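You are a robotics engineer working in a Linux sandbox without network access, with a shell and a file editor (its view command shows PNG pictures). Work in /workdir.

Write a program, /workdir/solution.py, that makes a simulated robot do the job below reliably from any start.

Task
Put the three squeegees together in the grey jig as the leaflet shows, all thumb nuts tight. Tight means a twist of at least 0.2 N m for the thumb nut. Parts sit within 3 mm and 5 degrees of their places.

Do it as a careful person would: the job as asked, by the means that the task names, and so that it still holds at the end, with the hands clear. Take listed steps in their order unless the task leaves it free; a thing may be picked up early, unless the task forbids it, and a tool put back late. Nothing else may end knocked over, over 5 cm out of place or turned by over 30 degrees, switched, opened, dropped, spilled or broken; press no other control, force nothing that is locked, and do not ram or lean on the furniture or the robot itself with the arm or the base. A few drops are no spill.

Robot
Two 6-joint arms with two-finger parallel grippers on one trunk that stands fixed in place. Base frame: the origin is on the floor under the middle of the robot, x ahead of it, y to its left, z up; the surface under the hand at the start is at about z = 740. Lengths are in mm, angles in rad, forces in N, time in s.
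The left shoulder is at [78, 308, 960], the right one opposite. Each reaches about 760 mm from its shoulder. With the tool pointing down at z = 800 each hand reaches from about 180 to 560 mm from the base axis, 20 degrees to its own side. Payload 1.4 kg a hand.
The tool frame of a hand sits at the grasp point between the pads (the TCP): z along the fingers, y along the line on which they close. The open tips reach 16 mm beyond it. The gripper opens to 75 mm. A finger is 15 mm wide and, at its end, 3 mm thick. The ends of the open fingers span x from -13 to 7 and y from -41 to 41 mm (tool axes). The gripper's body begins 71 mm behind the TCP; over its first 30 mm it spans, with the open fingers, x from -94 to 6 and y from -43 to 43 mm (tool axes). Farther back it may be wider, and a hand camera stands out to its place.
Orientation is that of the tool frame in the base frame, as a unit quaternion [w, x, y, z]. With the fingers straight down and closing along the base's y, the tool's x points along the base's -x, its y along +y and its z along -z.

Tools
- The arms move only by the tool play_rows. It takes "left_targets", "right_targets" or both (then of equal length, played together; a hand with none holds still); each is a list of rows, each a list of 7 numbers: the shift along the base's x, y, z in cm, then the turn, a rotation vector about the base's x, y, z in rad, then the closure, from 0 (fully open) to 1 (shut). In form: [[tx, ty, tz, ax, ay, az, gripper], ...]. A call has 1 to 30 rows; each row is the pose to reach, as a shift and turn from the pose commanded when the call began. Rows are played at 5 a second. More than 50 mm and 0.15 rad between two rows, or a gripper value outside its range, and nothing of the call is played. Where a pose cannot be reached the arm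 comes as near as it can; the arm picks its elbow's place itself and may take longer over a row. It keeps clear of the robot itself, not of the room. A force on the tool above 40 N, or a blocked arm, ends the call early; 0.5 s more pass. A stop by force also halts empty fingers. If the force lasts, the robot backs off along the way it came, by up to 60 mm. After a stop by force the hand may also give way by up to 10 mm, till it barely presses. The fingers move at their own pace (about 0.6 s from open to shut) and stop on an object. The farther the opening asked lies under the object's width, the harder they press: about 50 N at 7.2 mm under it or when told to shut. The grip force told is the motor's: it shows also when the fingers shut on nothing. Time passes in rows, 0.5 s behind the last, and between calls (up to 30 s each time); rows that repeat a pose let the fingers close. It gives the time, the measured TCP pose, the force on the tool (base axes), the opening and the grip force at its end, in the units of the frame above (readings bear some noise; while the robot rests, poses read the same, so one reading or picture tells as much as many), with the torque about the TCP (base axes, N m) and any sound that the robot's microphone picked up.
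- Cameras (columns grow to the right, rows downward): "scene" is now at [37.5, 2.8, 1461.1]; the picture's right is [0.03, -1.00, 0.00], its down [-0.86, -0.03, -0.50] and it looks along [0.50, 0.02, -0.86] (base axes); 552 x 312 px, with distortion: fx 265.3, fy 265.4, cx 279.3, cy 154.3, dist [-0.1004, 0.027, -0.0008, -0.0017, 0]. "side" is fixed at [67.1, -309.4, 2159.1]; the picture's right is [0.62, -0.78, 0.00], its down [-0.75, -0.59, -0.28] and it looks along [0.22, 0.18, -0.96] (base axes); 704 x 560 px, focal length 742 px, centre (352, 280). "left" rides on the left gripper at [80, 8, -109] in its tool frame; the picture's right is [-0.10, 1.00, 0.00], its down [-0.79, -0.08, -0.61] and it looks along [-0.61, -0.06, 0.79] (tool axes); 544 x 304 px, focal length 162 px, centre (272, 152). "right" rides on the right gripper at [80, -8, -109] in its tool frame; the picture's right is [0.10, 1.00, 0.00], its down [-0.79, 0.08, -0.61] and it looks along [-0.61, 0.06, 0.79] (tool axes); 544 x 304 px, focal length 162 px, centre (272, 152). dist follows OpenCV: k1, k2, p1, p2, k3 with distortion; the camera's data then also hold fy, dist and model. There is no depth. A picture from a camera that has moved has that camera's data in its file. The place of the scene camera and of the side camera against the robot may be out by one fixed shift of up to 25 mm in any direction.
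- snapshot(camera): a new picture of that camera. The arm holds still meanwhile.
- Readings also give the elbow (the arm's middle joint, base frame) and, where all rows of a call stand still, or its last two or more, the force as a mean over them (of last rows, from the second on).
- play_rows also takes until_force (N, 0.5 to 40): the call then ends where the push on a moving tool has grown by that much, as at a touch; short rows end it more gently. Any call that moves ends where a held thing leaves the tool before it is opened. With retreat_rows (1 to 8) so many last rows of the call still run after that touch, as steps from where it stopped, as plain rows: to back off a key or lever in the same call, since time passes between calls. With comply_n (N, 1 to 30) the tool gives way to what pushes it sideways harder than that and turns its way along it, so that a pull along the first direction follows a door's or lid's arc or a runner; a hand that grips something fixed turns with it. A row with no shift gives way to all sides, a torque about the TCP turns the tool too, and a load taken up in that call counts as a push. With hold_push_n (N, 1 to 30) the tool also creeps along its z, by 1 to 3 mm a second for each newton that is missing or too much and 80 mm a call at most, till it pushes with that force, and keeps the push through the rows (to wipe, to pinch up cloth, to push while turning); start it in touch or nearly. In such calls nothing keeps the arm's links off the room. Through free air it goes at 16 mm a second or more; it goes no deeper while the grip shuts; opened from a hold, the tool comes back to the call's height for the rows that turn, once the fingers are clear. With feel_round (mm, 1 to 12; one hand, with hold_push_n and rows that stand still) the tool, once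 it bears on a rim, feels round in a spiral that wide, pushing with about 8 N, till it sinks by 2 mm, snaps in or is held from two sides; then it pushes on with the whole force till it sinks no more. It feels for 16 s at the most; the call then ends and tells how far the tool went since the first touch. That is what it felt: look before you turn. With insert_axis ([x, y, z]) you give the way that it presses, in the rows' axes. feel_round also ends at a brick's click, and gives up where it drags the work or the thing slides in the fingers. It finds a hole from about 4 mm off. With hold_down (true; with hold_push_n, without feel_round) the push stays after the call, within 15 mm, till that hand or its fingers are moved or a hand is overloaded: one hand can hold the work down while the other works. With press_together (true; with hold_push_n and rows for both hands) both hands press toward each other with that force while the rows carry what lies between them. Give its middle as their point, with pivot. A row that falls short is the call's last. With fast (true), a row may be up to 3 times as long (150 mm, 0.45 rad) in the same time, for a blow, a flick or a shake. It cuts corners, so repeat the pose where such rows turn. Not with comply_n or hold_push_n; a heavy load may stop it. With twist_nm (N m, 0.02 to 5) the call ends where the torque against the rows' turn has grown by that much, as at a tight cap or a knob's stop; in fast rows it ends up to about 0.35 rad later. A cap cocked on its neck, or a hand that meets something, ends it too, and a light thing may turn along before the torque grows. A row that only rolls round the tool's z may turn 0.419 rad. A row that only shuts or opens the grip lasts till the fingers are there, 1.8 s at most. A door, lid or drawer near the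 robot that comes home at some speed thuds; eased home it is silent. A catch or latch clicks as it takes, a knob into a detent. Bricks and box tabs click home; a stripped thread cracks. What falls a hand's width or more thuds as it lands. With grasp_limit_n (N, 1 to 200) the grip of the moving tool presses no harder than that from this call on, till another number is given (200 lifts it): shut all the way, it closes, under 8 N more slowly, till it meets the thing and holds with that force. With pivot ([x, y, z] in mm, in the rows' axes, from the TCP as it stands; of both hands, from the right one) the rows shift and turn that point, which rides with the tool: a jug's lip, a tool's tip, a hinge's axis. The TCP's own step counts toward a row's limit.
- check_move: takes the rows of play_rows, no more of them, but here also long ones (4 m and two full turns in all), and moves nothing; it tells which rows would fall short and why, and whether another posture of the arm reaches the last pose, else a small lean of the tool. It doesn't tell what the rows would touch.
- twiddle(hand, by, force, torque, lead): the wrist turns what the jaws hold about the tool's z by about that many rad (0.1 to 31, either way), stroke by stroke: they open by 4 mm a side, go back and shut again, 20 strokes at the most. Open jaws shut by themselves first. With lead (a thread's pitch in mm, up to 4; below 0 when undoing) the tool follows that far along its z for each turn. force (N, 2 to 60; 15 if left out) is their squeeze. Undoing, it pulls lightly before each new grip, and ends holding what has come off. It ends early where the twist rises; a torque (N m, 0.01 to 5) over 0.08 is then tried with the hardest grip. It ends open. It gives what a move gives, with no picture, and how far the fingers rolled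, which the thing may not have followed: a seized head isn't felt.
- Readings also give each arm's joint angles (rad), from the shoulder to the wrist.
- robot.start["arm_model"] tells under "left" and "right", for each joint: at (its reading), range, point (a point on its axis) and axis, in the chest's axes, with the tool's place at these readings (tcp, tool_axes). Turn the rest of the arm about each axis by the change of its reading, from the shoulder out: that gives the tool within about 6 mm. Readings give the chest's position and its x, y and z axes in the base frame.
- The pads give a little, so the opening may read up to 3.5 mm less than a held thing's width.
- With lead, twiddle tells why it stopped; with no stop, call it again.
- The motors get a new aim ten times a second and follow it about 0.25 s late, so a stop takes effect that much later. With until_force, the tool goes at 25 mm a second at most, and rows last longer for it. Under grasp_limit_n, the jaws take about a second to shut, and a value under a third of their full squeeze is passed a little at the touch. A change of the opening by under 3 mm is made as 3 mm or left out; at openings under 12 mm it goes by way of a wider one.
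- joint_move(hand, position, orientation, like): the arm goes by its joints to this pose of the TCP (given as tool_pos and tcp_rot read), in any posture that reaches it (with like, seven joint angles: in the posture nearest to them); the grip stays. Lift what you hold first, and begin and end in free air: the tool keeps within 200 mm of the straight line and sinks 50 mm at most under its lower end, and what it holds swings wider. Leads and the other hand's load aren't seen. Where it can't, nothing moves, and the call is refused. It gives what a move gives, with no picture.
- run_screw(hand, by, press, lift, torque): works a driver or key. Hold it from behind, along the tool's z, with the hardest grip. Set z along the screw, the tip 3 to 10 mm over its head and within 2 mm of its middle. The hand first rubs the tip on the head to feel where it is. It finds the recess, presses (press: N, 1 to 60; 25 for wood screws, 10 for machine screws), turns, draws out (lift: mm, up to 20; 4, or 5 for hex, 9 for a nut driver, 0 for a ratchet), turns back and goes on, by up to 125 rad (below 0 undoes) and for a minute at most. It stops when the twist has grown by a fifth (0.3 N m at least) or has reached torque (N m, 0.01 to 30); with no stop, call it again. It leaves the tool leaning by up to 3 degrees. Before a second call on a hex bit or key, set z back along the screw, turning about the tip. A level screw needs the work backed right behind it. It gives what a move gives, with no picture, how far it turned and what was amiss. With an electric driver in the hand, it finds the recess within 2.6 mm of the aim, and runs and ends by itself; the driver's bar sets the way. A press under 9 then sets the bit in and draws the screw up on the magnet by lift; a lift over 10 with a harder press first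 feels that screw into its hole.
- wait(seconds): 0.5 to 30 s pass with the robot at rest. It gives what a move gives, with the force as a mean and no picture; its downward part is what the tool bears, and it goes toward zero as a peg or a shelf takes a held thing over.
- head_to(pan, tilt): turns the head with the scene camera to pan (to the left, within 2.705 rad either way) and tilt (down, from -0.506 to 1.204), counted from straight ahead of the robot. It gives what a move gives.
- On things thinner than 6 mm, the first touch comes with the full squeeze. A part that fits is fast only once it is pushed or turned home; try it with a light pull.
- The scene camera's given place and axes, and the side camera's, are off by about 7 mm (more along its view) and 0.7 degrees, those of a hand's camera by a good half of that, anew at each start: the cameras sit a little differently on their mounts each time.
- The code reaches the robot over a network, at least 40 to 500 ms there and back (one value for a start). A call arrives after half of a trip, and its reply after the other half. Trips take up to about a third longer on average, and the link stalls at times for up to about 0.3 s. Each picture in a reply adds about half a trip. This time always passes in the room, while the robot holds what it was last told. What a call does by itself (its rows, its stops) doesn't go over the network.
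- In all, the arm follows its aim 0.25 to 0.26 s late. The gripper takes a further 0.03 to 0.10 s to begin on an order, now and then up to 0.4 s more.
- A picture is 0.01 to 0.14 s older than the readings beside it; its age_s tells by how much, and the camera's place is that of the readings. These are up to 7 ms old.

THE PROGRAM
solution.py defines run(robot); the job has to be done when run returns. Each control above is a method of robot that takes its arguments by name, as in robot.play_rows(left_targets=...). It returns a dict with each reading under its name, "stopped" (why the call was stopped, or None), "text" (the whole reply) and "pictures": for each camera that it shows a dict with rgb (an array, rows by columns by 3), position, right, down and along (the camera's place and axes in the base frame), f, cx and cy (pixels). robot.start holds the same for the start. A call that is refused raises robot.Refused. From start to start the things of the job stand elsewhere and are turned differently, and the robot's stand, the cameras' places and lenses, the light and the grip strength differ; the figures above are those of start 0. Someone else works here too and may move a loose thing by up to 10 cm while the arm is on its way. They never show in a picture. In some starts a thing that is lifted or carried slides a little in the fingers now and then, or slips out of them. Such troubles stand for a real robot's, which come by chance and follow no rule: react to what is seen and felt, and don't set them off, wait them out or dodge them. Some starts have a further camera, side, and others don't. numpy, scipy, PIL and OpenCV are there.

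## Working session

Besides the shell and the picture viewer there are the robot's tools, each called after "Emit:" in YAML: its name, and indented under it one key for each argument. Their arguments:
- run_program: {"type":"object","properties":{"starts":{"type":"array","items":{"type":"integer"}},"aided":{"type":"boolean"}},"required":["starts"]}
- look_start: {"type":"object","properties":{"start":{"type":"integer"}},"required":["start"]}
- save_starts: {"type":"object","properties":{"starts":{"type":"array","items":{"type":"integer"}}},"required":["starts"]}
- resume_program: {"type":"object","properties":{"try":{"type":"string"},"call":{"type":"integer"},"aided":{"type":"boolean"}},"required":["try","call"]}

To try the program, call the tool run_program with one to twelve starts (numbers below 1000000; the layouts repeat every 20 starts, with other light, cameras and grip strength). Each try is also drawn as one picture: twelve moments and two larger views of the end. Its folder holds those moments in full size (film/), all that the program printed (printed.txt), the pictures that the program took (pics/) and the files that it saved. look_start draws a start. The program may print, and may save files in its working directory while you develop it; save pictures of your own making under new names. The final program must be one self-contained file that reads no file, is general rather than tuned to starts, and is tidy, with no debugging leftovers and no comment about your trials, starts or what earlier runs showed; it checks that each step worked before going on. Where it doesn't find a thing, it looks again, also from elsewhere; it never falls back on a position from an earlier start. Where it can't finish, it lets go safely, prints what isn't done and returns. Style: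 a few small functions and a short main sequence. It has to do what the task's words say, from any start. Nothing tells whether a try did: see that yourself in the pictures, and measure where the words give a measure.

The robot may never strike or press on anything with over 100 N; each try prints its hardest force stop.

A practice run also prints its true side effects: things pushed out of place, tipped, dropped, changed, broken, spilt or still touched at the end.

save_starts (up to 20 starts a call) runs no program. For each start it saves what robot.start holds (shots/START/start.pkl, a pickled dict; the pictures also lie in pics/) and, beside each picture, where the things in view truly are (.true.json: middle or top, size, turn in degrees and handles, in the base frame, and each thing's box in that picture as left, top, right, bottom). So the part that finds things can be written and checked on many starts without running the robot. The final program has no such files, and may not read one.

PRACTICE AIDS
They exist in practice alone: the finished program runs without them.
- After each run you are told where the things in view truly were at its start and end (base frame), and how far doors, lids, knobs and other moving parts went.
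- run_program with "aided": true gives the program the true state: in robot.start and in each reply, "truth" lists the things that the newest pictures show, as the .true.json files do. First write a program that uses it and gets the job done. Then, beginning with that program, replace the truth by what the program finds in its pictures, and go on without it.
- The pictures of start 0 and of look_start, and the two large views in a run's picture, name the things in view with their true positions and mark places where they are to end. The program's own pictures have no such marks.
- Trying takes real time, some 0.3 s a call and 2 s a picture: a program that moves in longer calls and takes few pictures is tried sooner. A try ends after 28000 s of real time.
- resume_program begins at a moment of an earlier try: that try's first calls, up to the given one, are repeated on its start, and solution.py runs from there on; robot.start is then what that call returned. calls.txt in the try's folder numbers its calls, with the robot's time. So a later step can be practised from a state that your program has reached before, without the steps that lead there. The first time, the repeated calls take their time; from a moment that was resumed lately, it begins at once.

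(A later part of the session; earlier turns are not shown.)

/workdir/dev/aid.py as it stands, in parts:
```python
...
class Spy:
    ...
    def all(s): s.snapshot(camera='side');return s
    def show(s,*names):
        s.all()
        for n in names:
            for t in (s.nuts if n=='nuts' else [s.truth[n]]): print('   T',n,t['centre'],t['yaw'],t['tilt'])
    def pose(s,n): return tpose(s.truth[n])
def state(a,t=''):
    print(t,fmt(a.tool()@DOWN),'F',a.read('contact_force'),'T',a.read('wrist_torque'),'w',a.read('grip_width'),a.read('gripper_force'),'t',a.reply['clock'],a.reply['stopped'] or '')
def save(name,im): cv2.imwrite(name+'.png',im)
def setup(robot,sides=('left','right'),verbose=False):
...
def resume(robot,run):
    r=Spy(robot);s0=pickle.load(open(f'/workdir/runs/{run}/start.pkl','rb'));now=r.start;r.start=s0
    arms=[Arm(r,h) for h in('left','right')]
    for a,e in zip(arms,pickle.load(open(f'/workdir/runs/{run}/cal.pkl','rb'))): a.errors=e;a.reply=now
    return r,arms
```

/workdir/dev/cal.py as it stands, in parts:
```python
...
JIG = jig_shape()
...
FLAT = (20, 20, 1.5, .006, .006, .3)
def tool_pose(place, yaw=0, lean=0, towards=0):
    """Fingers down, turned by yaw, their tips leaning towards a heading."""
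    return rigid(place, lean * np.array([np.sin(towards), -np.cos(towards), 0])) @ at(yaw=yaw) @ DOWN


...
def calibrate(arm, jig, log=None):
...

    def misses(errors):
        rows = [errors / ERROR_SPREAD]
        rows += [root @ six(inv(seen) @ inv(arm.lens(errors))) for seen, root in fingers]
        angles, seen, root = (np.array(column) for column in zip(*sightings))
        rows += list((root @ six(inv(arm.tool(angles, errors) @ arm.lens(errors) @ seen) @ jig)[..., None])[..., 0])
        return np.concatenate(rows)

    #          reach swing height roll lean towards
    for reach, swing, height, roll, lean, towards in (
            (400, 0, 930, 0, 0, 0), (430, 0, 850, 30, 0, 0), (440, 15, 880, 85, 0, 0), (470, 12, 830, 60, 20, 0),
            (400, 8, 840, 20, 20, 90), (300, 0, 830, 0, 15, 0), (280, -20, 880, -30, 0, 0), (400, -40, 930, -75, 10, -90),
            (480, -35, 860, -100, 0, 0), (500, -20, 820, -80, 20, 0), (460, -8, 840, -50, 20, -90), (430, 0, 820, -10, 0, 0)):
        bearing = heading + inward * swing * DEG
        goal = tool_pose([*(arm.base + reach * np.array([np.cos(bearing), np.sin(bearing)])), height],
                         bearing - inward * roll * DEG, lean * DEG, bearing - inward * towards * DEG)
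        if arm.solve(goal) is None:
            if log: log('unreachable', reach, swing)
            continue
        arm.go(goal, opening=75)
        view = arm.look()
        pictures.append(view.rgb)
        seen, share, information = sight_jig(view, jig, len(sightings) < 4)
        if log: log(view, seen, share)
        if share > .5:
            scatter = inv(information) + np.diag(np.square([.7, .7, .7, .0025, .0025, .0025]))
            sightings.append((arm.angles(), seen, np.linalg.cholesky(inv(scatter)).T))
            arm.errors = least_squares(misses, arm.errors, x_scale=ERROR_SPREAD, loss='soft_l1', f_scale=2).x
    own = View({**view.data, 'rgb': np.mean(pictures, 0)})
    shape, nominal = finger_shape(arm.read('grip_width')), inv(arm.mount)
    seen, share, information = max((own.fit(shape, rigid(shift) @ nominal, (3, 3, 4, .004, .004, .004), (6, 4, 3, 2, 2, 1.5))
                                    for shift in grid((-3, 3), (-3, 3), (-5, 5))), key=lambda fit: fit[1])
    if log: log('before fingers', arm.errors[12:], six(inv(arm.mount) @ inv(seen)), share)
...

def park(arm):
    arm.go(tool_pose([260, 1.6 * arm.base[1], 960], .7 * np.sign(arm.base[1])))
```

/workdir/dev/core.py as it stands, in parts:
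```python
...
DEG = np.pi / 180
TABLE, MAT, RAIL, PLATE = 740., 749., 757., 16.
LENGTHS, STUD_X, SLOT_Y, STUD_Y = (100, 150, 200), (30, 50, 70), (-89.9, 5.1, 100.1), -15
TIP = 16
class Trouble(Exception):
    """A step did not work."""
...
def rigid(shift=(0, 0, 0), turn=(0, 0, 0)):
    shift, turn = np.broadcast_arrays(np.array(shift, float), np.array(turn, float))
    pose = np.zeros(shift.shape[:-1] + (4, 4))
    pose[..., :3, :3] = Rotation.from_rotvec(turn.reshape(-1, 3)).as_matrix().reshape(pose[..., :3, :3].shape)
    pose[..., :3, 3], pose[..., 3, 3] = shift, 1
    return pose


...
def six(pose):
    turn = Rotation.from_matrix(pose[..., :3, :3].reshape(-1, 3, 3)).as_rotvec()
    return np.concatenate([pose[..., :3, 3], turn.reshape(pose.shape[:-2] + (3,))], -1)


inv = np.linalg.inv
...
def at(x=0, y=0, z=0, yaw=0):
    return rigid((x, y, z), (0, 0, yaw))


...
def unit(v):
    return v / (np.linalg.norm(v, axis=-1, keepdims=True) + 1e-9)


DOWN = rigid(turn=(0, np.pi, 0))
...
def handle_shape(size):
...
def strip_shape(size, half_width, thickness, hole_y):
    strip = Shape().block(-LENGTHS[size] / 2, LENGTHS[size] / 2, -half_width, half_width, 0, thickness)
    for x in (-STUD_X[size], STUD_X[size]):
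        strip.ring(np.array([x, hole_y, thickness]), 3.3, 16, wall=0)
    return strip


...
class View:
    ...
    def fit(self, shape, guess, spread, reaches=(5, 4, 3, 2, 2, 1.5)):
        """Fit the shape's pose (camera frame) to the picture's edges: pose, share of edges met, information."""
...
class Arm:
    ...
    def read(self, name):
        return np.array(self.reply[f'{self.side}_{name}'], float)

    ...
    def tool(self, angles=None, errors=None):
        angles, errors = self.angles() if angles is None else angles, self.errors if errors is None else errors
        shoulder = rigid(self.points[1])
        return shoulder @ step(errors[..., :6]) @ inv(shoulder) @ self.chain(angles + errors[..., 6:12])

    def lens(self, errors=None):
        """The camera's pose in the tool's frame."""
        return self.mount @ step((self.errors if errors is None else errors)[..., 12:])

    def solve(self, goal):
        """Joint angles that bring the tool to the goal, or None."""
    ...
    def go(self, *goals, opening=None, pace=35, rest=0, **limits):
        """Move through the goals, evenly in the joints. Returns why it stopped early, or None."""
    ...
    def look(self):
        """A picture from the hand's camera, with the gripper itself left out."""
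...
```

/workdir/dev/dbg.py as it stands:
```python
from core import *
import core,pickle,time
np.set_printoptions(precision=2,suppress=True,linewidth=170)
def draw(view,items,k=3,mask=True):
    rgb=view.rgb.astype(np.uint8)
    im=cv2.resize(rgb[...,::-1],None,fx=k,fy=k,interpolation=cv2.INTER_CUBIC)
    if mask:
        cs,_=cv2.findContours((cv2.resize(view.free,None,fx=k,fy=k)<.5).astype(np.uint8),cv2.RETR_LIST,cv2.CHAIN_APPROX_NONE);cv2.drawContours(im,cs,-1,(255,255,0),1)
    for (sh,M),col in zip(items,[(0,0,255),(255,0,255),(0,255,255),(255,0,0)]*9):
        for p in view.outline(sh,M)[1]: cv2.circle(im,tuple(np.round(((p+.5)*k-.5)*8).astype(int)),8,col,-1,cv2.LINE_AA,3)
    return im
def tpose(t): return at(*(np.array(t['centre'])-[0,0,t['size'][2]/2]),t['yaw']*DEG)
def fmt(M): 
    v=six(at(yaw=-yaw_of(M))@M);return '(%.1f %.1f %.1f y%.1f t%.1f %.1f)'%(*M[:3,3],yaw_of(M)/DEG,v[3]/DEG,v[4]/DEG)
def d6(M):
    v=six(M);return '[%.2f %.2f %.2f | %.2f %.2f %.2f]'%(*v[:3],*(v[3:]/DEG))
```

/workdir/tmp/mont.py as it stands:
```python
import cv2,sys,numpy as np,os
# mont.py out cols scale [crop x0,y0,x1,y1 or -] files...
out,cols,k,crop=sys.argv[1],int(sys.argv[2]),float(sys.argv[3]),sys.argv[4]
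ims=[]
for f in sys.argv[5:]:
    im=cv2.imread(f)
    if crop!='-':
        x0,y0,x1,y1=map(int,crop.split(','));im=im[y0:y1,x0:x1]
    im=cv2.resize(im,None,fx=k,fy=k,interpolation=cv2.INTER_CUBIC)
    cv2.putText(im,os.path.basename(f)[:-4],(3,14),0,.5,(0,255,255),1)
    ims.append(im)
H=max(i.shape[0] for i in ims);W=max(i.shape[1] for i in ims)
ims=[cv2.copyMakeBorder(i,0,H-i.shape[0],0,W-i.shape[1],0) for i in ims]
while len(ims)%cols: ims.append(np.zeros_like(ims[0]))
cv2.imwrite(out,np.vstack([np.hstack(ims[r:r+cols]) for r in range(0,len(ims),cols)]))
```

View /workdir/tmp/z1.png

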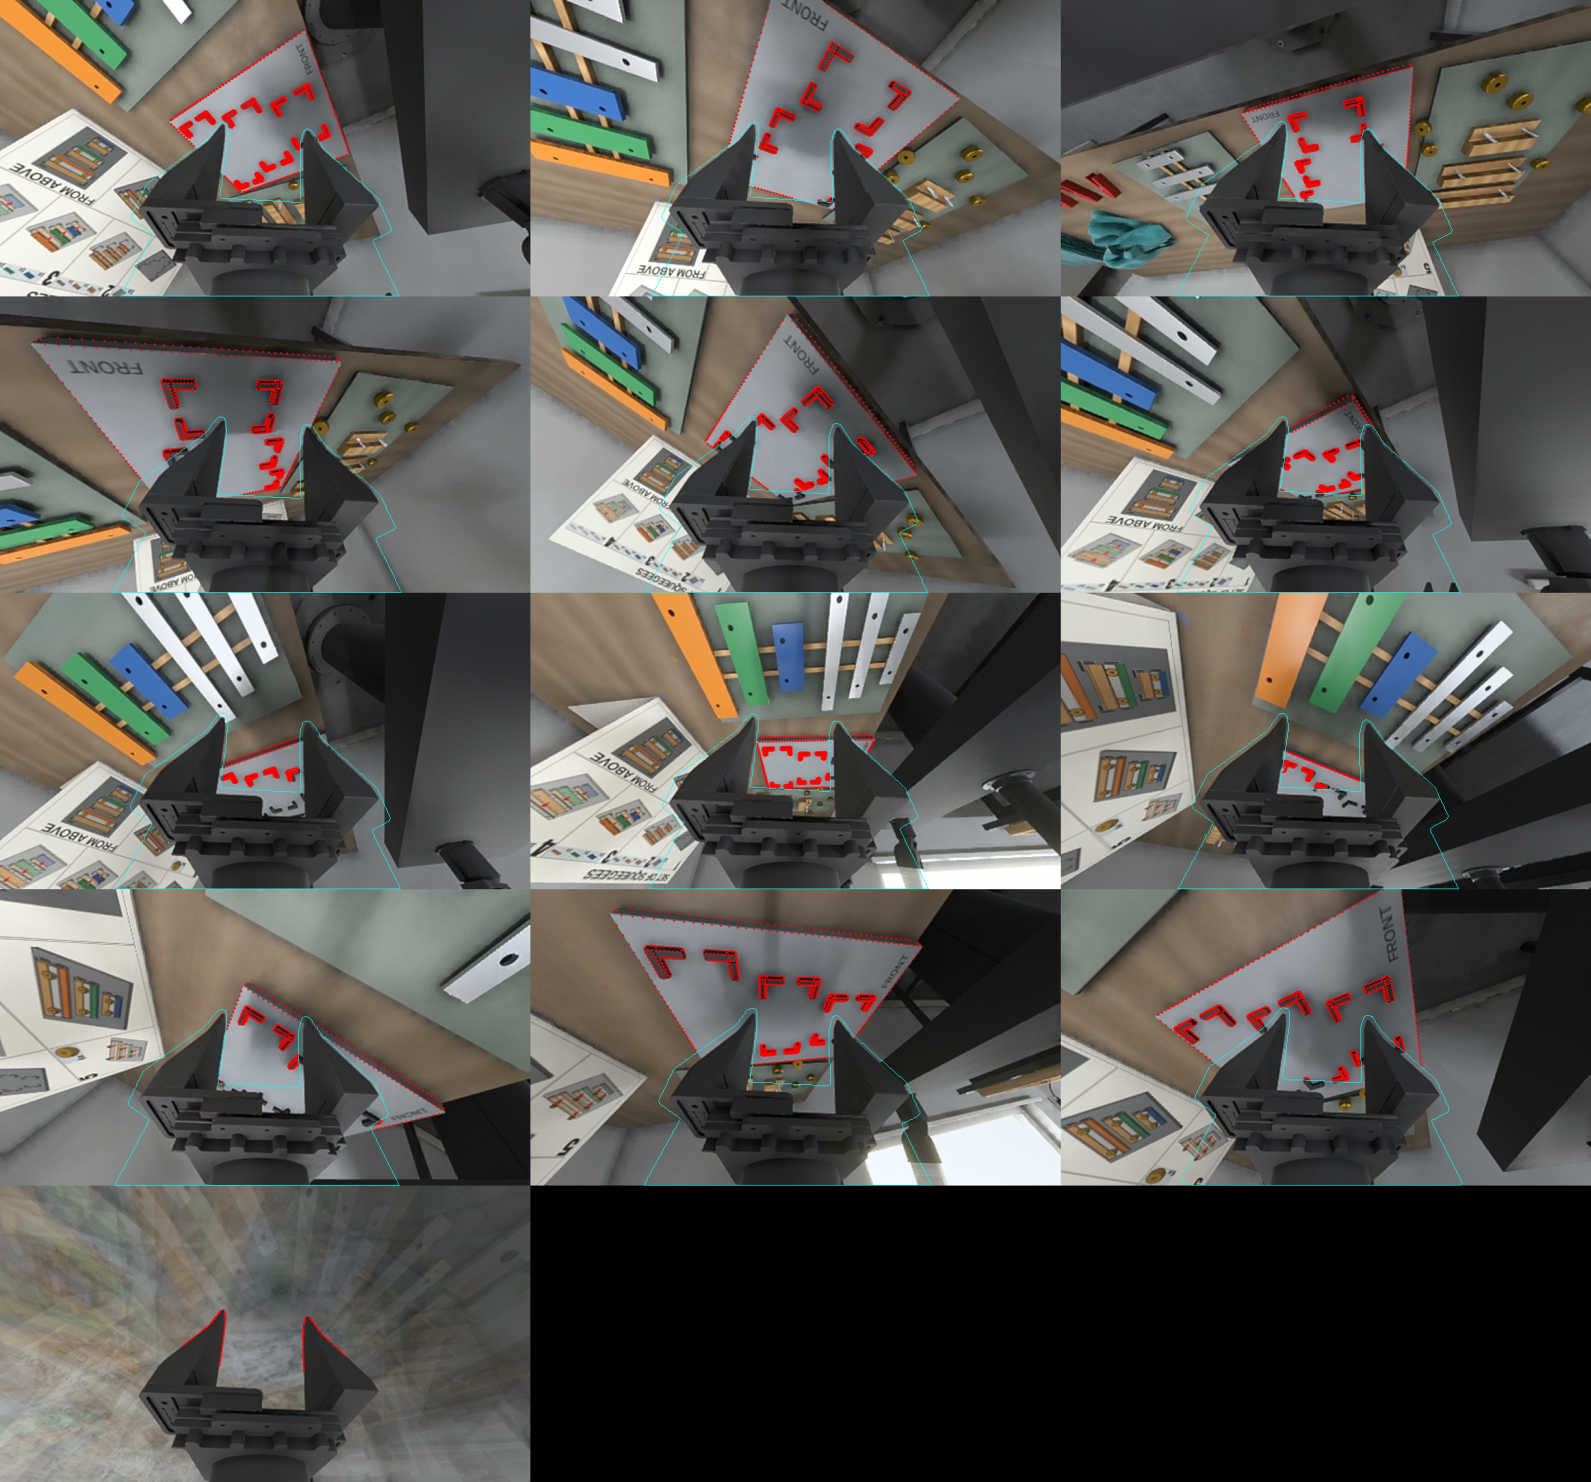

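```bash
cd /workdir/dev; python3 - <<'E'
s=open('cal.py').read()
a=s.index("    #          reach swing");b=s.index("        arm.go(goal, opening=75)")
s=s[:a]+"""    for turn, back, height, lean, towards in (
            (0, 100, 930, 0, 0), (30, 80, 850, 0, 0), (70, 80, 880, 0, 0), (50, 30, 820, 20, 0),
            (20, 130, 840, 20, 90), (0, 200, 870, 15, 0), (-25, 180, 930, 0, 0), (-50, 130, 900, 10, -90),
            (-85, 80, 860, 0, 0), (-70, 60, 820, 20, 0), (-45, 90, 840, 20, -90), (-10, 70, 820, 0, 0)):
        yaw = heading - inward * turn * DEG
        place = np.r_[jig[:2, 3] - back * np.array([np.cos(yaw), np.sin(yaw)]), height]
        goal = within_reach(arm, tool_pose(place, yaw, lean * DEG, heading - inward * towards * DEG))
        if goal is None:
            continue
"""+s[b:]
s=s.replace("def park(arm)",'''def within_reach(arm, goal):
    """The goal, drawn towards the arm's base as far as it takes."""
    nearer = np.r_[unit(arm.base - goal[:2, 3]), 0]
    goals = (rigid(nearer * way) @ goal for way in range(0, 240, 15))
    return next((goal for goal in goals if arm.solve(goal) is not None), None)


def park(arm)''')
s=s.replace("        if share > .5:","        if share > .6 and (len(sightings) < 3 or np.linalg.norm(six(inv(jig) @ view.pose @ seen) * [1, 1, 1, 200, 200, 200]) < 20):")
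open('cal.py','w').write(s)
E
cat >> aid.py <<'E'
SIZES=('short','medium','long');COLS=('blue','green','orange')
HANDLE=[handle_shape(i) for i in range(3)];RUBBER=[strip_shape(i,21,7,9) for i in range(3)];BAR=[strip_shape(i,11,5,0) for i in range(3)]
N=[0]
def shot(v,items,name,crop=(130,20,420,230),k=3):
    im=draw(v,items,k,False);x0,y0,x1,y1=crop;N[0]+=1;save('v%02d_%s'%(N[0],name),im[y0*k:y1*k,x0*k:x1*k])
def locate(a,shape,guess,name='',spread=FLAT,v=None,reaches=(8,6,4,3,2,2,1.5)):
    v=v or a.look();seen,share,_=v.fit(shape,inv(v.pose)@guess,spread,reaches);shot(v,[(shape,seen)],name)
    print('  loc',name,round(share,2),d6(inv(guess)@v.pose@seen));return v.pose@seen
def settle(a,goal,tol=.3,n=5):
    for k in range(n):
        if np.linalg.norm(a.tool()[:3,3]-goal[:3,3])<tol: break
        a.go(goal)
    print('  settle',k,d6(inv(goal)@a.tool()))
def up(M,h): return rigid((0,0,h))@M
def grasps(y,z,x=0):
    for lean in (0,8,-8,15,-15,22,-22,30,-30):
        for flip in (0,np.pi):
            yield at(0,y,z,flip)@DOWN@rigid((x,0,0),(0,lean*DEG,0))@rigid((0,0,-TIP))
def choose(a,src,dst,y,z,x=0):
    for g in grasps(y,z,x):
        if all(a.solve(up(P@g,h)) is not None for P in(src,dst) for h in(0,60)): return g
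    raise Trouble('no grasp')
def carry(a,goal,h=860,**kw):
    c=a.tool();a.go(up(c,max(0,h-c[2,3])),up(goal,max(0,h-goal[2,3])),goal,**kw)
def pick(a,shape,src,g,width,name,force=200):
    carry(a,up(src@g,45),opening=min(75,width+30))
    src=locate(a,shape,src,name+'_src')
    a.go(up(src@g,16),opening=width+12);src=locate(a,shape,src,name+'_src2');settle(a,up(src@g,16),.5,3)
    a.go(src@g,pace=8);state(a,' down')
    a.go(opening=0,rest=3,grasp_limit_n=force);state(a,' shut');hold=inv(a.tool())@src
    a.go(up(a.tool(),50),pace=15)
    return inv(a.tool())@locate(a,shape,a.tool()@hold,name+'_held',(3,3,3,.05,.05,.05),reaches=(5,4,3,2,2,1.5))
E
cat > ../solution.py <<'E'
import sys;sys.path.insert(0,'/workdir/dev')
from aid import *
def run(robot):
    pickle.dump(dict(robot.start),open('start.pkl','wb'))
    r,(L,R)=setup(robot)
    for i in range(2):
        n=SIZES[i]+' handle';jig=r.all().pose('jig');slot=at(0,SLOT_Y[i],PLATE)
        g=choose(L,r.pose(n),jig@slot,13,9.5,5);print(n,d6(g))
        hold=pick(L,HANDLE[i],r.pose(n),g,30,'h%d'%i)
        carry(L,up(jig@slot@inv(hold),45));jig=locate(L,JIG,jig,'jig')
        L.go(up(jig@slot@inv(hold),12));v=L.look();jig=locate(L,JIG,jig,'jig',v=v)
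        hold=inv(L.tool())@locate(L,HANDLE[i],L.tool()@hold,'held',(1,1,1,.02,.02,.02),v,(3,2,1.5))
        settle(L,up(jig@slot@inv(hold),11));state(L,' above')
        for h in(7,4,1,-2):
            L.go(up(jig@slot@inv(hold),h),until_force=10,rest=2);state(L,' h%d'%h);print('     ',d6(inv(jig@slot)@L.tool()@hold))
        L.go(opening=42,rest=3);L.go(up(L.tool(),40));locate(L,HANDLE[i],jig@slot,'placed');r.show(n,'jig')
    park(L)
E
```

```text
(no output)
```

Emit:
run_program:
  starts: [1]
  aided: true

```text
start 1: the program ran to its end; ended at 167 s after 116 calls; force stops 0; side effects: none; picture: runs/009_start1/film.png
truly, at the start (base frame, mm): squeegee jig middle [450.0, 50.0, 752.0], turned -90.0 degrees; long squeegee handle middle [576.0, 360.0, 766.0], turned -95.0 degrees; orange squeegee rubber middle [587.0, -223.0, 760.0], turned -87.0 degrees; long clamp bar middle [384.0, -235.0, 759.0], turned -87.0 degrees; medium squeegee handle middle [489.0, 367.0, 766.0], turned -95.0 degrees; green squeegee rubber middle [519.0, -227.0, 760.0], turned -87.0 degrees; medium clamp bar middle [334.0, -238.0, 759.0], turned -87.0 degrees; short squeegee handle middle [402.0, 375.0, 766.0], turned -95.0 degrees; blue squeegee rubber middle [451.0, -231.0, 760.0], turned -87.0 degrees; short clamp bar middle [284.0, -241.0, 759.0], turned -87.0 degrees; thumb nut middle [367.0, 484.0, 757.0], turned 55.0 degrees; thumb nut middle [332.0, 377.0, 757.0], turned -73.0 degrees; thumb nut middle [495.0, 478.0, 757.0], turned -47.0 degrees; thumb nut middle [293.0, 330.0, 757.0], turned 109.0 degrees; thumb nut middle [396.0, 257.0, 757.0], turned 120.0 degrees; thumb nut middle [347.0, 246.0, 752.0], turned 173.0 degrees
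truly, at the end (base frame, mm): squeegee jig middle [450.0, 50.0, 752.0], turned -90.0 degrees; long squeegee handle middle [576.0, 360.0, 766.0], turned -95.0 degrees; orange squeegee rubber middle [587.0, -223.0, 760.0], turned -87.0 degrees; long clamp bar middle [384.0, -235.0, 759.0], turned -87.0 degrees; medium squeegee handle middle [456.0, 50.0, 773.0], turned -90.0 degrees; green squeegee rubber middle [519.0, -227.0, 760.0], turned -87.0 degrees; medium clamp bar middle [334.0, -238.0, 759.0], turned -87.0 degrees; short squeegee handle middle [360.0, 51.0, 773.0], turned -90.0 degrees; blue squeegee rubber middle [451.0, -231.0, 760.0], turned -87.0 degrees; short clamp bar middle [284.0, -241.0, 759.0], turned -87.0 degrees; thumb nut middle [367.0, 484.0, 757.0], turned 55.0 degrees; thumb nut middle [332.0, 377.0, 757.0], turned -73.0 degrees; thumb nut middle [495.0, 478.0, 757.0], turned -47.0 degrees; thumb nut middle [293.0, 330.0, 757.0], turned 109.0 degrees; thumb nut middle [396.0, 257.0, 757.0], turned 120.0 degrees; thumb nut middle [347.0, 246.0, 752.0], turned 173.0 degrees
 -0.48 | -0.33 -0.39 0.02]
  loc jig 0.79 [-0.48 0.33 0.36 | 0.05 -0.05 0.04]
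  loc held 0.92 [-0.09 0.05 -0.05 | 0.13 0.06 0.05]
  settle 4 [-0.33 -0.93 0.09 | 0.09 -0.14 0.26]
 above (372.4 55.9 792.9 y-90.2 t-0.7 -0.9) F [ 1.  -0.7 -2.2] T [-0.01  0.03  0.02] w 29.1 53.7 t 114.3 
 h7 (373.9 56.7 790.2 y-89.8 t-0.6 -0.8) F [-0.4 -0.3 -0.5] T [0.01 0.   0.01] w 29.1 54.0 t 115.8 
      [-0.27 0.55 8.27 | 0.01 -0.07 0.22]
 h4 (373.5 56.1 786.4 y-89.7 t-0.6 -0.9) F [-1.4  0.  -0.5] T [0.   0.01 0.  ] w 29.1 54.4 t 117.3 
      [0.28 0.28 4.48 | 0.07 -0.11 0.24]
 h1 (372.7 55.9 782.7 y-89.9 t-0.8 -0.5) F [ 1.1 -0.4  2.8] T [-0.02 -0.03 -0.04] w 29.1 54.1 t 118.8 
      [0.30 -0.73 0.79 | -0.20 0.28 0.08]
 h-2 (372.8 56.9 782.1 y-89.9 t-0.3 -0.6) F [ 0.5 -0.5  8.2] T [-0.09 -0.1   0.  ] w 29.1 53.9 t 120.3 
      [-0.69 -0.31 0.06 | 0.33 0.20 0.07]
  loc placed 0.87 [-0.33 0.08 0.45 | 0.07 0.15 0.09]
   T short handle [360.0, 51.0, 773.0] -90.0 0
   T jig [450.0, 50.0, 752.0] -90.0 0
medium handle [-5.00 13.00 25.50 | 0.00 180.00 0.00]
  loc h1_src 0.93 [-2.18 1.11 4.21 | -0.20 0.29 -0.07]
  loc h1_src2 0.9 [0.08 0.09 0.19 | 0.02 0.40 -0.06]
  settle 2 [0.80 1.50 -1.43 | -0.15 0.04 -0.02]
 down (503.4 372.5 779.5 y-95.3 t-0.1 0.8) F [ 0.1 -0.6 -0.6] T [ 0.   -0.01  0.01] w 42.2 0.0 t 135.9 
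 shut (503.2 372.1 779.2 y-95.2 t-0.0 0.7) F [-0.4  0.   0.6] T [-0.03  0.   -0.03] w 29.3 53.4 t 137.6 
  loc h1_held 0.85 [0.60 -0.48 -0.18 | 0.61 0.18 0.11]
  loc jig 0.67 [0.07 1.36 -0.03 | 0.01 -0.20 0.10]
  loc jig 0.65 [0.21 0.18 0.79 | 0.10 -0.03 -0.04]
  loc held 0.84 [-0.45 -0.06 -0.08 | -0.17 -0.00 0.00]
  settle 4 [-0.35 0.20 -0.24 | -0.16 0.01 0.23]
 above (469.9 54.3 794.0 y-90.3 t-0.0 -0.3) F [ 0.1  0.6 -0.8] T [0.   0.   0.02] w 29.3 54.1 t 151.3 
 h7 (469.8 54.6 791.9 y-90.2 t-0.0 -0.5) F [ 0.4  0.1 -0.2] T [ 0.    0.03 -0.01] w 29.3 54.0 t 152.8 
      [0.17 0.15 9.12 | 0.13 -0.13 -0.16]
 h4 (469.2 54.5 787.4 y-90.3 t-0.2 -0.2) F [-0.1 -0.6 -0.5] T [-0.04  0.03  0.01] w 29.3 53.6 t 154.3 
      [0.05 -0.55 4.65 | -0.07 0.15 -0.25]
 h1 (469.8 55.3 783.5 y-90.0 t-0.5 -0.3) F [-0.8  0.7 -0.4] T [0.01 0.   0.01] w 29.3 54.2 t 155.8 
      [-0.60 -0.02 0.80 | -0.29 0.04 0.12]
 h-2 (469.7 54.7 782.2 y-90.1 t-0.3 -0.3) F [-0.5 -0.8  6. ] T [-0.09 -0.08 -0.03] w 29.3 53.9 t 157.3 
      [-0.03 -0.07 -0.53 | -0.10 0.02 0.01]
  loc placed 0.92 [0.79 -0.30 0.63 | -0.13 -0.12 0.03]
   T medium handle [456.0, 50.0, 773.0] -90.0 0
   T jig [450.0, 50.0, 752.0] -90.0 0
```

```bash
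cd /workdir; head -12 runs/009_start1/printed.txt; python3 tmp/mont.py tmp/z1.png 3 .6 - runs/009_start1/v0[1-36]*.png runs/009_start1/v07*.png runs/009_start1/v13*.png; tail -2 runs/009_start1/calls.txt
```

```text
left (12, np.float64(0.9128709327230345)) [-0.4  -3.32  2.61] [ 0.92  0.29 -0.12  0.23 -0.82  0.98 -1.29  1.38 -1.4 ] [-0.66  1.19  8.49] [-0.07  0.05  0.2 ]
right (12, np.float64(1.0303818817158377)) [6.06 3.53 0.64] [-1.2   0.49  0.37  0.67 -1.4   0.81  0.32  2.68 -2.88] [-0.24  2.32 -0.57] [-0.04  0.15  0.24]
short handle [-5.00 13.00 25.50 | 0.00 180.00 0.00]
  loc h0_src 0.87 [-2.01 0.54 3.78 | -0.01 0.52 -0.15]
  loc h0_src2 0.87 [-1.13 -0.98 -0.03 | 0.05 0.39 0.22]
  settle 2 [0.09 -0.85 -0.19 | -0.17 -0.00 -0.07]
 down (416.0 381.8 779.7 y-95.0 t0.4 1.0) F [-0.8  0.7  0.2] T [-0.05  0.02  0.02] w 42.0 0.1 t 99.0 
 shut (415.9 381.8 779.3 y-94.9 t0.0 1.1) F [-0.3 -0.2  2.1] T [-0.1  -0.04 -0.01] w 29.1 53.7 t 100.6 
  loc h0_held 0.92 [0.58 0.67 0.62 | 0.19 0.42 0.01]
  loc jig 0.8 [0.42 -0.50 -0.48 | -0.33 -0.39 0.02]
  loc jig 0.79 [-0.48 0.33 0.36 | 0.05 -0.05 0.04]
  loc held 0.92 [-0.09 0.05 -0.05 | 0.13 0.06 0.05]
115 162.1 s snapshot
116 166.9 s play_rows
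```

View /workdir/tmp/z1.png

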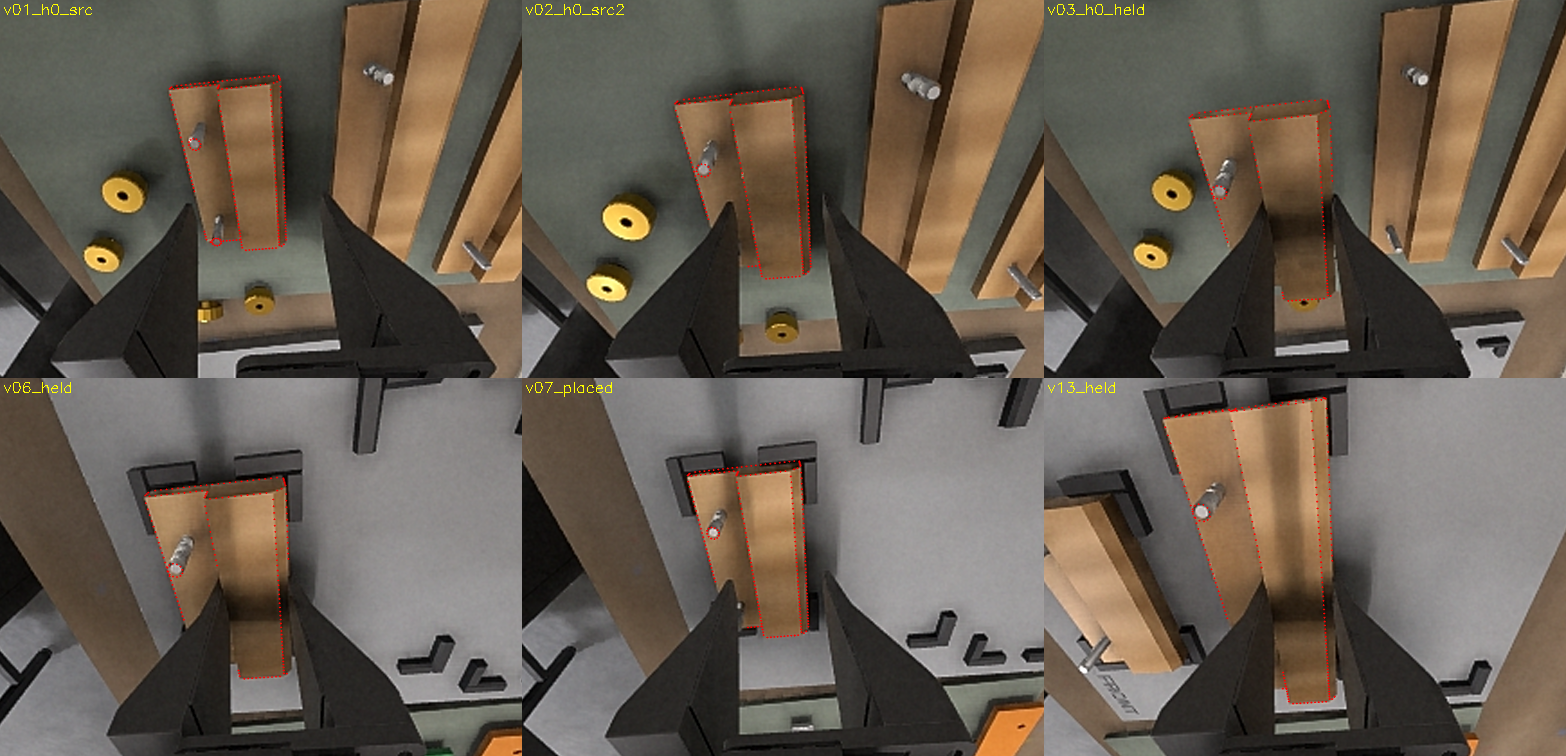

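```bash
cd /workdir; sed -i 's/^FLAT = .*/FLAT = (20, 20, 3, .01, .01, .3)/' dev/cal.py; cat > solution.py <<'E'
import sys;sys.path.insert(0,'/workdir/dev')
from aid import *
def run(robot):
    r,(L,R)=resume(robot,'009_start1')
    for i,kind in((0,'rubber'),(0,'bar'),(1,'rubber'),(1,'bar')):
        n,sh,seat,w=(COLS[i]+' rubber',RUBBER[i],at(0,-24,8),42) if kind=='rubber' else (SIZES[i]+' bar',BAR[i],at(0,-15,15),22)
        H=r.all().pose(SIZES[i]+' handle')
        g=choose(R,r.pose(n),H@seat,0,-1);print(n,d6(g))
        hold=pick(R,sh,r.pose(n),g,w,kind)
        def over(z,y=0): return H@at(0,seat[1,3]+y,z)@inv(hold)
        carry(R,over(48,-50));v=R.look();H=locate(R,HANDLE[i],H,'handle',v=v)
        hold=inv(R.tool())@locate(R,sh,R.tool()@hold,'held',(1,1,1,.02,.02,.02),v,(3,2,1.5))
        R.go(over(40));settle(R,over(37));state(R,' above');v=R.look();shot(v,[(sh,inv(R.lens())@hold)],'above')
        for h in(34,31,28,25,22):
            R.go(over(h),until_force=6,rest=2);print('  h',h,d6(inv(H@at(0,seat[1,3]))@R.tool()@hold),R.read('contact_force'),R.read('wrist_torque'),R.reply['stopped'])
            if R.reply['stopped']:break
        shot(R.look(),[],'down')
        R.go(opening=w+10,rest=3);R.go(up(R.tool(),40));locate(R,sh,H@seat,'placed');r.show(n,'jig')
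    park(R)
E
```

```text
(no output)
```

Emit:
resume_program:
  try: "009_start1"
  call: 116
  aided: true

```text
start 1: the program ran to its end; ended at 321 s after 118 calls; force stops 0; side effects: none; picture: runs/010_start1/film.png
truly, at the start (base frame, mm): squeegee jig middle [450.0, 50.0, 752.0], turned -90.0 degrees; long squeegee handle middle [576.0, 360.0, 766.0], turned -95.0 degrees; orange squeegee rubber middle [587.0, -223.0, 760.0], turned -87.0 degrees; long clamp bar middle [384.0, -235.0, 759.0], turned -87.0 degrees; medium squeegee handle middle [489.0, 367.0, 766.0], turned -95.0 degrees; green squeegee rubber middle [519.0, -227.0, 760.0], turned -87.0 degrees; medium clamp bar middle [334.0, -238.0, 759.0], turned -87.0 degrees; short squeegee handle middle [402.0, 375.0, 766.0], turned -95.0 degrees; blue squeegee rubber middle [451.0, -231.0, 760.0], turned -87.0 degrees; short clamp bar middle [284.0, -241.0, 759.0], turned -87.0 degrees; thumb nut middle [367.0, 484.0, 757.0], turned 55.0 degrees; thumb nut middle [332.0, 377.0, 757.0], turned -73.0 degrees; thumb nut middle [495.0, 478.0, 757.0], turned -47.0 degrees; thumb nut middle [293.0, 330.0, 757.0], turned 109.0 degrees; thumb nut middle [396.0, 257.0, 757.0], turned 120.0 degrees; thumb nut middle [347.0, 246.0, 752.0], turned 173.0 degrees
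truly, at the end (base frame, mm): squeegee jig middle [450.0, 50.0, 752.0], turned -90.0 degrees; long squeegee handle middle [576.0, 360.0, 766.0], turned -95.0 degrees; orange squeegee rubber middle [587.0, -223.0, 760.0], turned -87.0 degrees; long clamp bar middle [384.0, -235.0, 759.0], turned -87.0 degrees; medium squeegee handle middle [455.0, 50.0, 773.0], turned -90.0 degrees; green squeegee rubber middle [432.0, 50.0, 768.0], turned -90.0 degrees; medium clamp bar middle [456.0, 49.0, 779.0], turned -90.0 degrees; short squeegee handle middle [360.0, 50.0, 773.0], turned -90.0 degrees; blue squeegee rubber middle [337.0, 49.0, 768.0], turned -90.0 degrees; short clamp bar middle [361.0, 50.0, 779.0], turned -89.0 degrees; thumb nut middle [367.0, 484.0, 757.0], turned 55.0 degrees; thumb nut middle [332.0, 377.0, 757.0], turned -73.0 degrees; thumb nut middle [495.0, 478.0, 757.0], turned -47.0 degrees; thumb nut middle [293.0, 330.0, 757.0], turned 109.0 degrees; thumb nut middle [396.0, 257.0, 757.0], turned 120.0 degrees; thumb nut middle [347.0, 246.0, 752.0], turned 173.0 degrees

green rubber [2.23 -0.00 14.84 | -179.56 0.00 12.56]
  loc rubber_src 0.9 [0.08 1.53 0.61 | 0.02 -0.15 0.46]
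  loc rubber_src2 0.96 [0.92 -0.13 0.87 | 0.20 -0.33 0.03]
  settle 2 [0.77 1.19 1.66 | -0.07 -0.09 -0.03]
 down (521.2 -230.0 775.6 y93.7 t-0.5 -7.6) F [ 0.8 -0.1 -0.4] T [ 0.01 -0.03  0.  ] w 54.0 0.1 t 254.5 
 shut (521.1 -230.5 775.5 y93.7 t-0.5 -7.3) F [ 0.1 -0.1  1.6] T [0.04 0.   0.01] w 41.0 53.9 t 256.2 
  loc rubber_held 0.94 [1.01 0.73 0.57 | 0.67 -0.32 0.05]
  loc handle 0.73 [-0.64 -0.34 0.50 | 0.08 0.39 -0.13]
  loc held 0.92 [-0.05 0.06 0.00 | -0.23 0.26 -0.07]
  settle 4 [-0.62 0.06 -0.31 | 0.01 -0.15 -0.18]
 above (431.4 49.1 810.8 y90.2 t0.0 -8.3) F [-1.5 -0.7 -0.2] T [ 0.    0.01 -0.04] w 41.0 54.3 t 269.8 
  h 34 [1.58 -0.90 32.83 | -0.22 -0.10 0.07] [-0.8 -0.6  0.4] [ 0.06  0.03 -0.02] None
  h 31 [-0.99 0.38 32.02 | 0.12 0.01 -0.07] [0.3 0.5 2. ] [ 0.01 -0.02  0.04] None
  h 28 [-0.71 0.90 31.82 | 0.21 0.11 -0.13] [-1.  -0.7 -2.1] [-0.01 -0.03 -0.01] stopped in row 2 (right hand): the force on the tool changed by as much as was asked; the commanded pose now lies on the row's line, as far along as the tool got
  loc placed 0.81 [-1.01 1.02 2.47 | -0.12 -0.63 0.63]
   T green rubber [432.0, 50.0, 768.0] -90.0 0
   T jig [450.0, 50.0, 752.0] -90.0 0
medium bar [2.23 -0.00 14.84 | -179.56 0.00 12.56]
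  loc bar_src 0.96 [2.07 1.22 0.32 | -0.05 -0.30 0.51]
  loc bar_src2 0.94 [1.51 -1.13 -0.24 | -0.18 -0.28 -0.03]
  settle 2 [-0.09 -0.52 -0.72 | -0.03 0.15 -0.10]
 down (334.1 -243.3 771.4 y93.7 t0.3 -7.3) F [-0.7  0.3  0.7] T [ 0.01 -0.01 -0.01] w 34.0 0.2 t 290.8 
 shut (334.1 -244.2 771.5 y93.2 t0.3 -7.4) F [ 0.   0.8 -0.5] T [-0.01 -0.01 -0.02] w 20.9 54.2 t 292.4 
  loc bar_held 0.9 [-0.19 -0.46 0.03 | -0.18 0.44 -0.16]
  loc handle 0.45 [-3.11 2.13 -4.88 | 2.11 1.61 0.48]
  loc held 0.88 [0.14 -0.12 0.26 | -0.35 -0.25 0.12]
  settle 4 [0.22 0.29 -0.71 | 0.12 0.18 0.06]
 above (441.0 48.4 802.7 y90.6 t-2.7 -9.2) F [0.5 0.7 9.7] T [-0.08  0.05  0.  ] w 20.9 54.2 t 305.8 
  h 34 [1.09 0.27 36.76 | 0.00 -0.16 -0.08] [-2.9 -1.  10. ] [ 0.01  0.08 -0.03] None
  h 31 [0.85 0.15 38.27 | 0.09 -0.23 -0.14] [-0.3  1.   1.5] [0.06 0.   0.03] stopped in row 3 (right hand): the force on the tool changed by as much as was asked; the commanded pose now lies on the row's line, as far along as the tool got
  loc placed 0.35 [-1.26 -5.81 -1.42 | -0.07 0.45 3.95]
   T medium bar [456.0, 49.0, 779.0] -90.0 180
   T jig [450.0, 50.0, 752.0] -90.0 0
```

```bash
cd /workdir; head -40 runs/010_start1/printed.txt | cut -c1-170; ls runs/010_start1/v*| tr '\n' ' '; python3 tmp/mont.py tmp/z1.png 3 .6 - runs/010_start1/v0[4678]*.png runs/010_start1/v1[2456]*.png runs/010_start1/v28*.png
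```

```text
blue rubber [0.00 -0.00 15.00 | -180.00 0.00 0.00]
  loc rubber_src 0.9 [2.25 1.08 0.36 | -0.12 -0.30 0.41]
  loc rubber_src2 0.92 [1.39 0.05 0.76 | -0.05 -0.21 -0.15]
  settle 2 [-0.13 0.38 -0.30 | 0.06 0.16 -0.09]
 down (452.7 -234.5 774.4 y93.4 t0.1 0.7) F [0.1 0.3 0.2] T [ 0.02  0.   -0.02] w 54.0 0.1 t 181.1 
 shut (452.5 -234.1 773.5 y93.4 t0.2 0.7) F [ 0.8 -0.2  0.4] T [ 0.    0.01 -0.02] w 41.0 54.1 t 182.8 
  loc rubber_held 0.96 [-1.76 0.15 -0.29 | 0.56 -0.11 0.33]
  loc handle 0.72 [0.60 -0.92 0.62 | 0.06 0.33 -0.41]
  loc held 0.9 [0.19 0.09 0.39 | 0.11 -0.01 0.03]
  settle 4 [0.56 0.59 0.54 | 0.13 -0.20 0.00]
 above (334.5 48.5 808.8 y89.4 t0.5 -0.4) F [-0.1 -0.1 -0.7] T [-0.01 -0.01 -0.01] w 41.0 53.8 t 196.3 
  h 34 [-1.72 0.74 36.24 | 0.31 0.48 0.14] [-0.3 -0.6 -0.2] [ 0.02 -0.01 -0.03] None
  h 31 [-0.19 -0.01 30.78 | -0.04 -0.00 -0.34] [ 1.1  0.  -0.4] [-0.01  0.04 -0.03] None
  h 28 [0.84 -0.12 27.33 | -0.14 -0.34 -0.04] [0.4 0.4 0.5] [-0.02 -0.02 -0.02] None
  h 25 [0.03 0.18 25.83 | -0.09 -0.31 -0.00] [-0.2  0.   0. ] [ 0.02 -0.02 -0.04] None
  h 22 [0.39 0.32 21.21 | 0.18 0.28 -0.08] [ 0.9  0.7 -0.7] [-0.02  0.02  0.  ] None
  loc placed 0.75 [1.22 0.96 4.08 | 0.06 0.44 0.51]
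   T blue rubber [337.0, 49.0, 768.0] -90.0 0
   T jig [450.0, 50.0, 752.0] -90.0 0
short bar [0.00 -0.00 15.00 | -180.00 0.00 0.00]
  loc bar_src 0.95 [2.46 0.05 -0.91 | -0.04 0.04 0.51]
  loc bar_src2 0.91 [1.55 -0.53 0.39 | -0.07 -0.19 -0.17]
  settle 2 [0.23 0.36 0.18 | 0.08 -0.01 -0.17]
 down (284.9 -244.8 772.1 y93.2 t0.4 0.2) F [-0.5 -0.3  0.3] T [0.   0.02 0.01] w 34.0 0.0 t 219.8 
 shut (284.8 -244.8 772.3 y93.2 t0.4 0.3) F [ 0.4 -0.9  0.1] T [ 0.    0.   -0.01] w 20.9 54.2 t 221.5 
  loc bar_held 0.91 [-0.26 0.92 0.35 | -0.69 0.05 -0.02]
  loc handle 0.54 [-2.96 2.39 -5.56 | 1.75 1.06 0.14]
  loc held 0.92 [-0.06 -0.01 -0.32 | -0.05 0.07 0.03]
  settle 4 [0.59 -0.44 -0.71 | 0.24 0.02 0.07]
 above (346.1 51.1 804.0 y89.9 t-2.4 -0.8) F [0.6 2.  8. ] T [-0.07  0.04 -0.02] w 20.9 54.4 t 234.8 
  h 34 [0.64 0.33 36.81 | 0.05 -0.12 0.03] [-1.6 -1.1  9.6] [0.17 0.05 0.  ] None
  h 31 [0.63 0.68 38.12 | 0.07 -0.28 0.04] [-0.6 -0.1  0.6] [0.01 0.05 0.02] stopped in row 2 (right hand): the force on the tool changed by as much as was asked; the com
  loc placed 0.28 [2.48 -5.68 4.31 | -0.02 0.44 7.32]
   T short bar [361.0, 50.0, 779.0] -89.0 180
   T jig [450.0, 50.0, 752.0] -90.0 0
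green rubber [2.23 -0.00 14.84 | -179.56 0.00 12.56]
  loc rubber_src 0.9 [0.08 1.53 0.61 | 0.02 -0.15 0.46]
  loc rubber_src2 0.96 [0.92 -0.13 0.87 | 0.20 -0.33 0.03]
  settle 2 [0.77 1.19 1.66 | -0.07 -0.09 -0.03]
 down (521.2 -230.0 775.6 y93.7 t-0.5 -7.6) F [ 0.8 -0.1 -0.4] T [ 0.01 -0.03  0.  ] w 54.0 0.1 t 254.5 
runs/010_start1/v01_rubber_src.png runs/010_start1/v02_rubber_src2.png runs/010_start1/v03_rubber_held.png runs/010_start1/v04_handle.png runs/010_start1/v05_held.png runs/010_start1/v06_above.png runs/010_start1/v07_down.png runs/010_start1/v08_placed.png runs/010_start1/v09_bar_src.png runs/010_start1/v10_bar_src2.png runs/010_start1/v11_bar_held.png runs/010_start1/v12_handle.png runs/010_start1/v13_held.png runs/010_start1/v14_above.png runs/010_start1/v15_down.png runs/010_start1/v16_placed.png runs/010_start1/v17_rubber_src.png runs/010_start1/v18_rubber_src2.png runs/010_start1/v19_rubber_held.png runs/010_start1/v20_handle.png runs/010_start1/v21_held.png runs/010_start1/v22_above.png runs/010_start1/v23_down.png runs/010_start1/v24_placed.png runs/010_start1/v25_bar_src.png runs/010_start1/v26_bar_src2.png runs/010_start1/v27_bar_held.png runs/010_start1/v28_handle.png runs/010_start1/v29_held.png runs/010_start1/v30_above.png runs/010_start1/v31_down.png runs/010_start1/v32_placed.png 
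```

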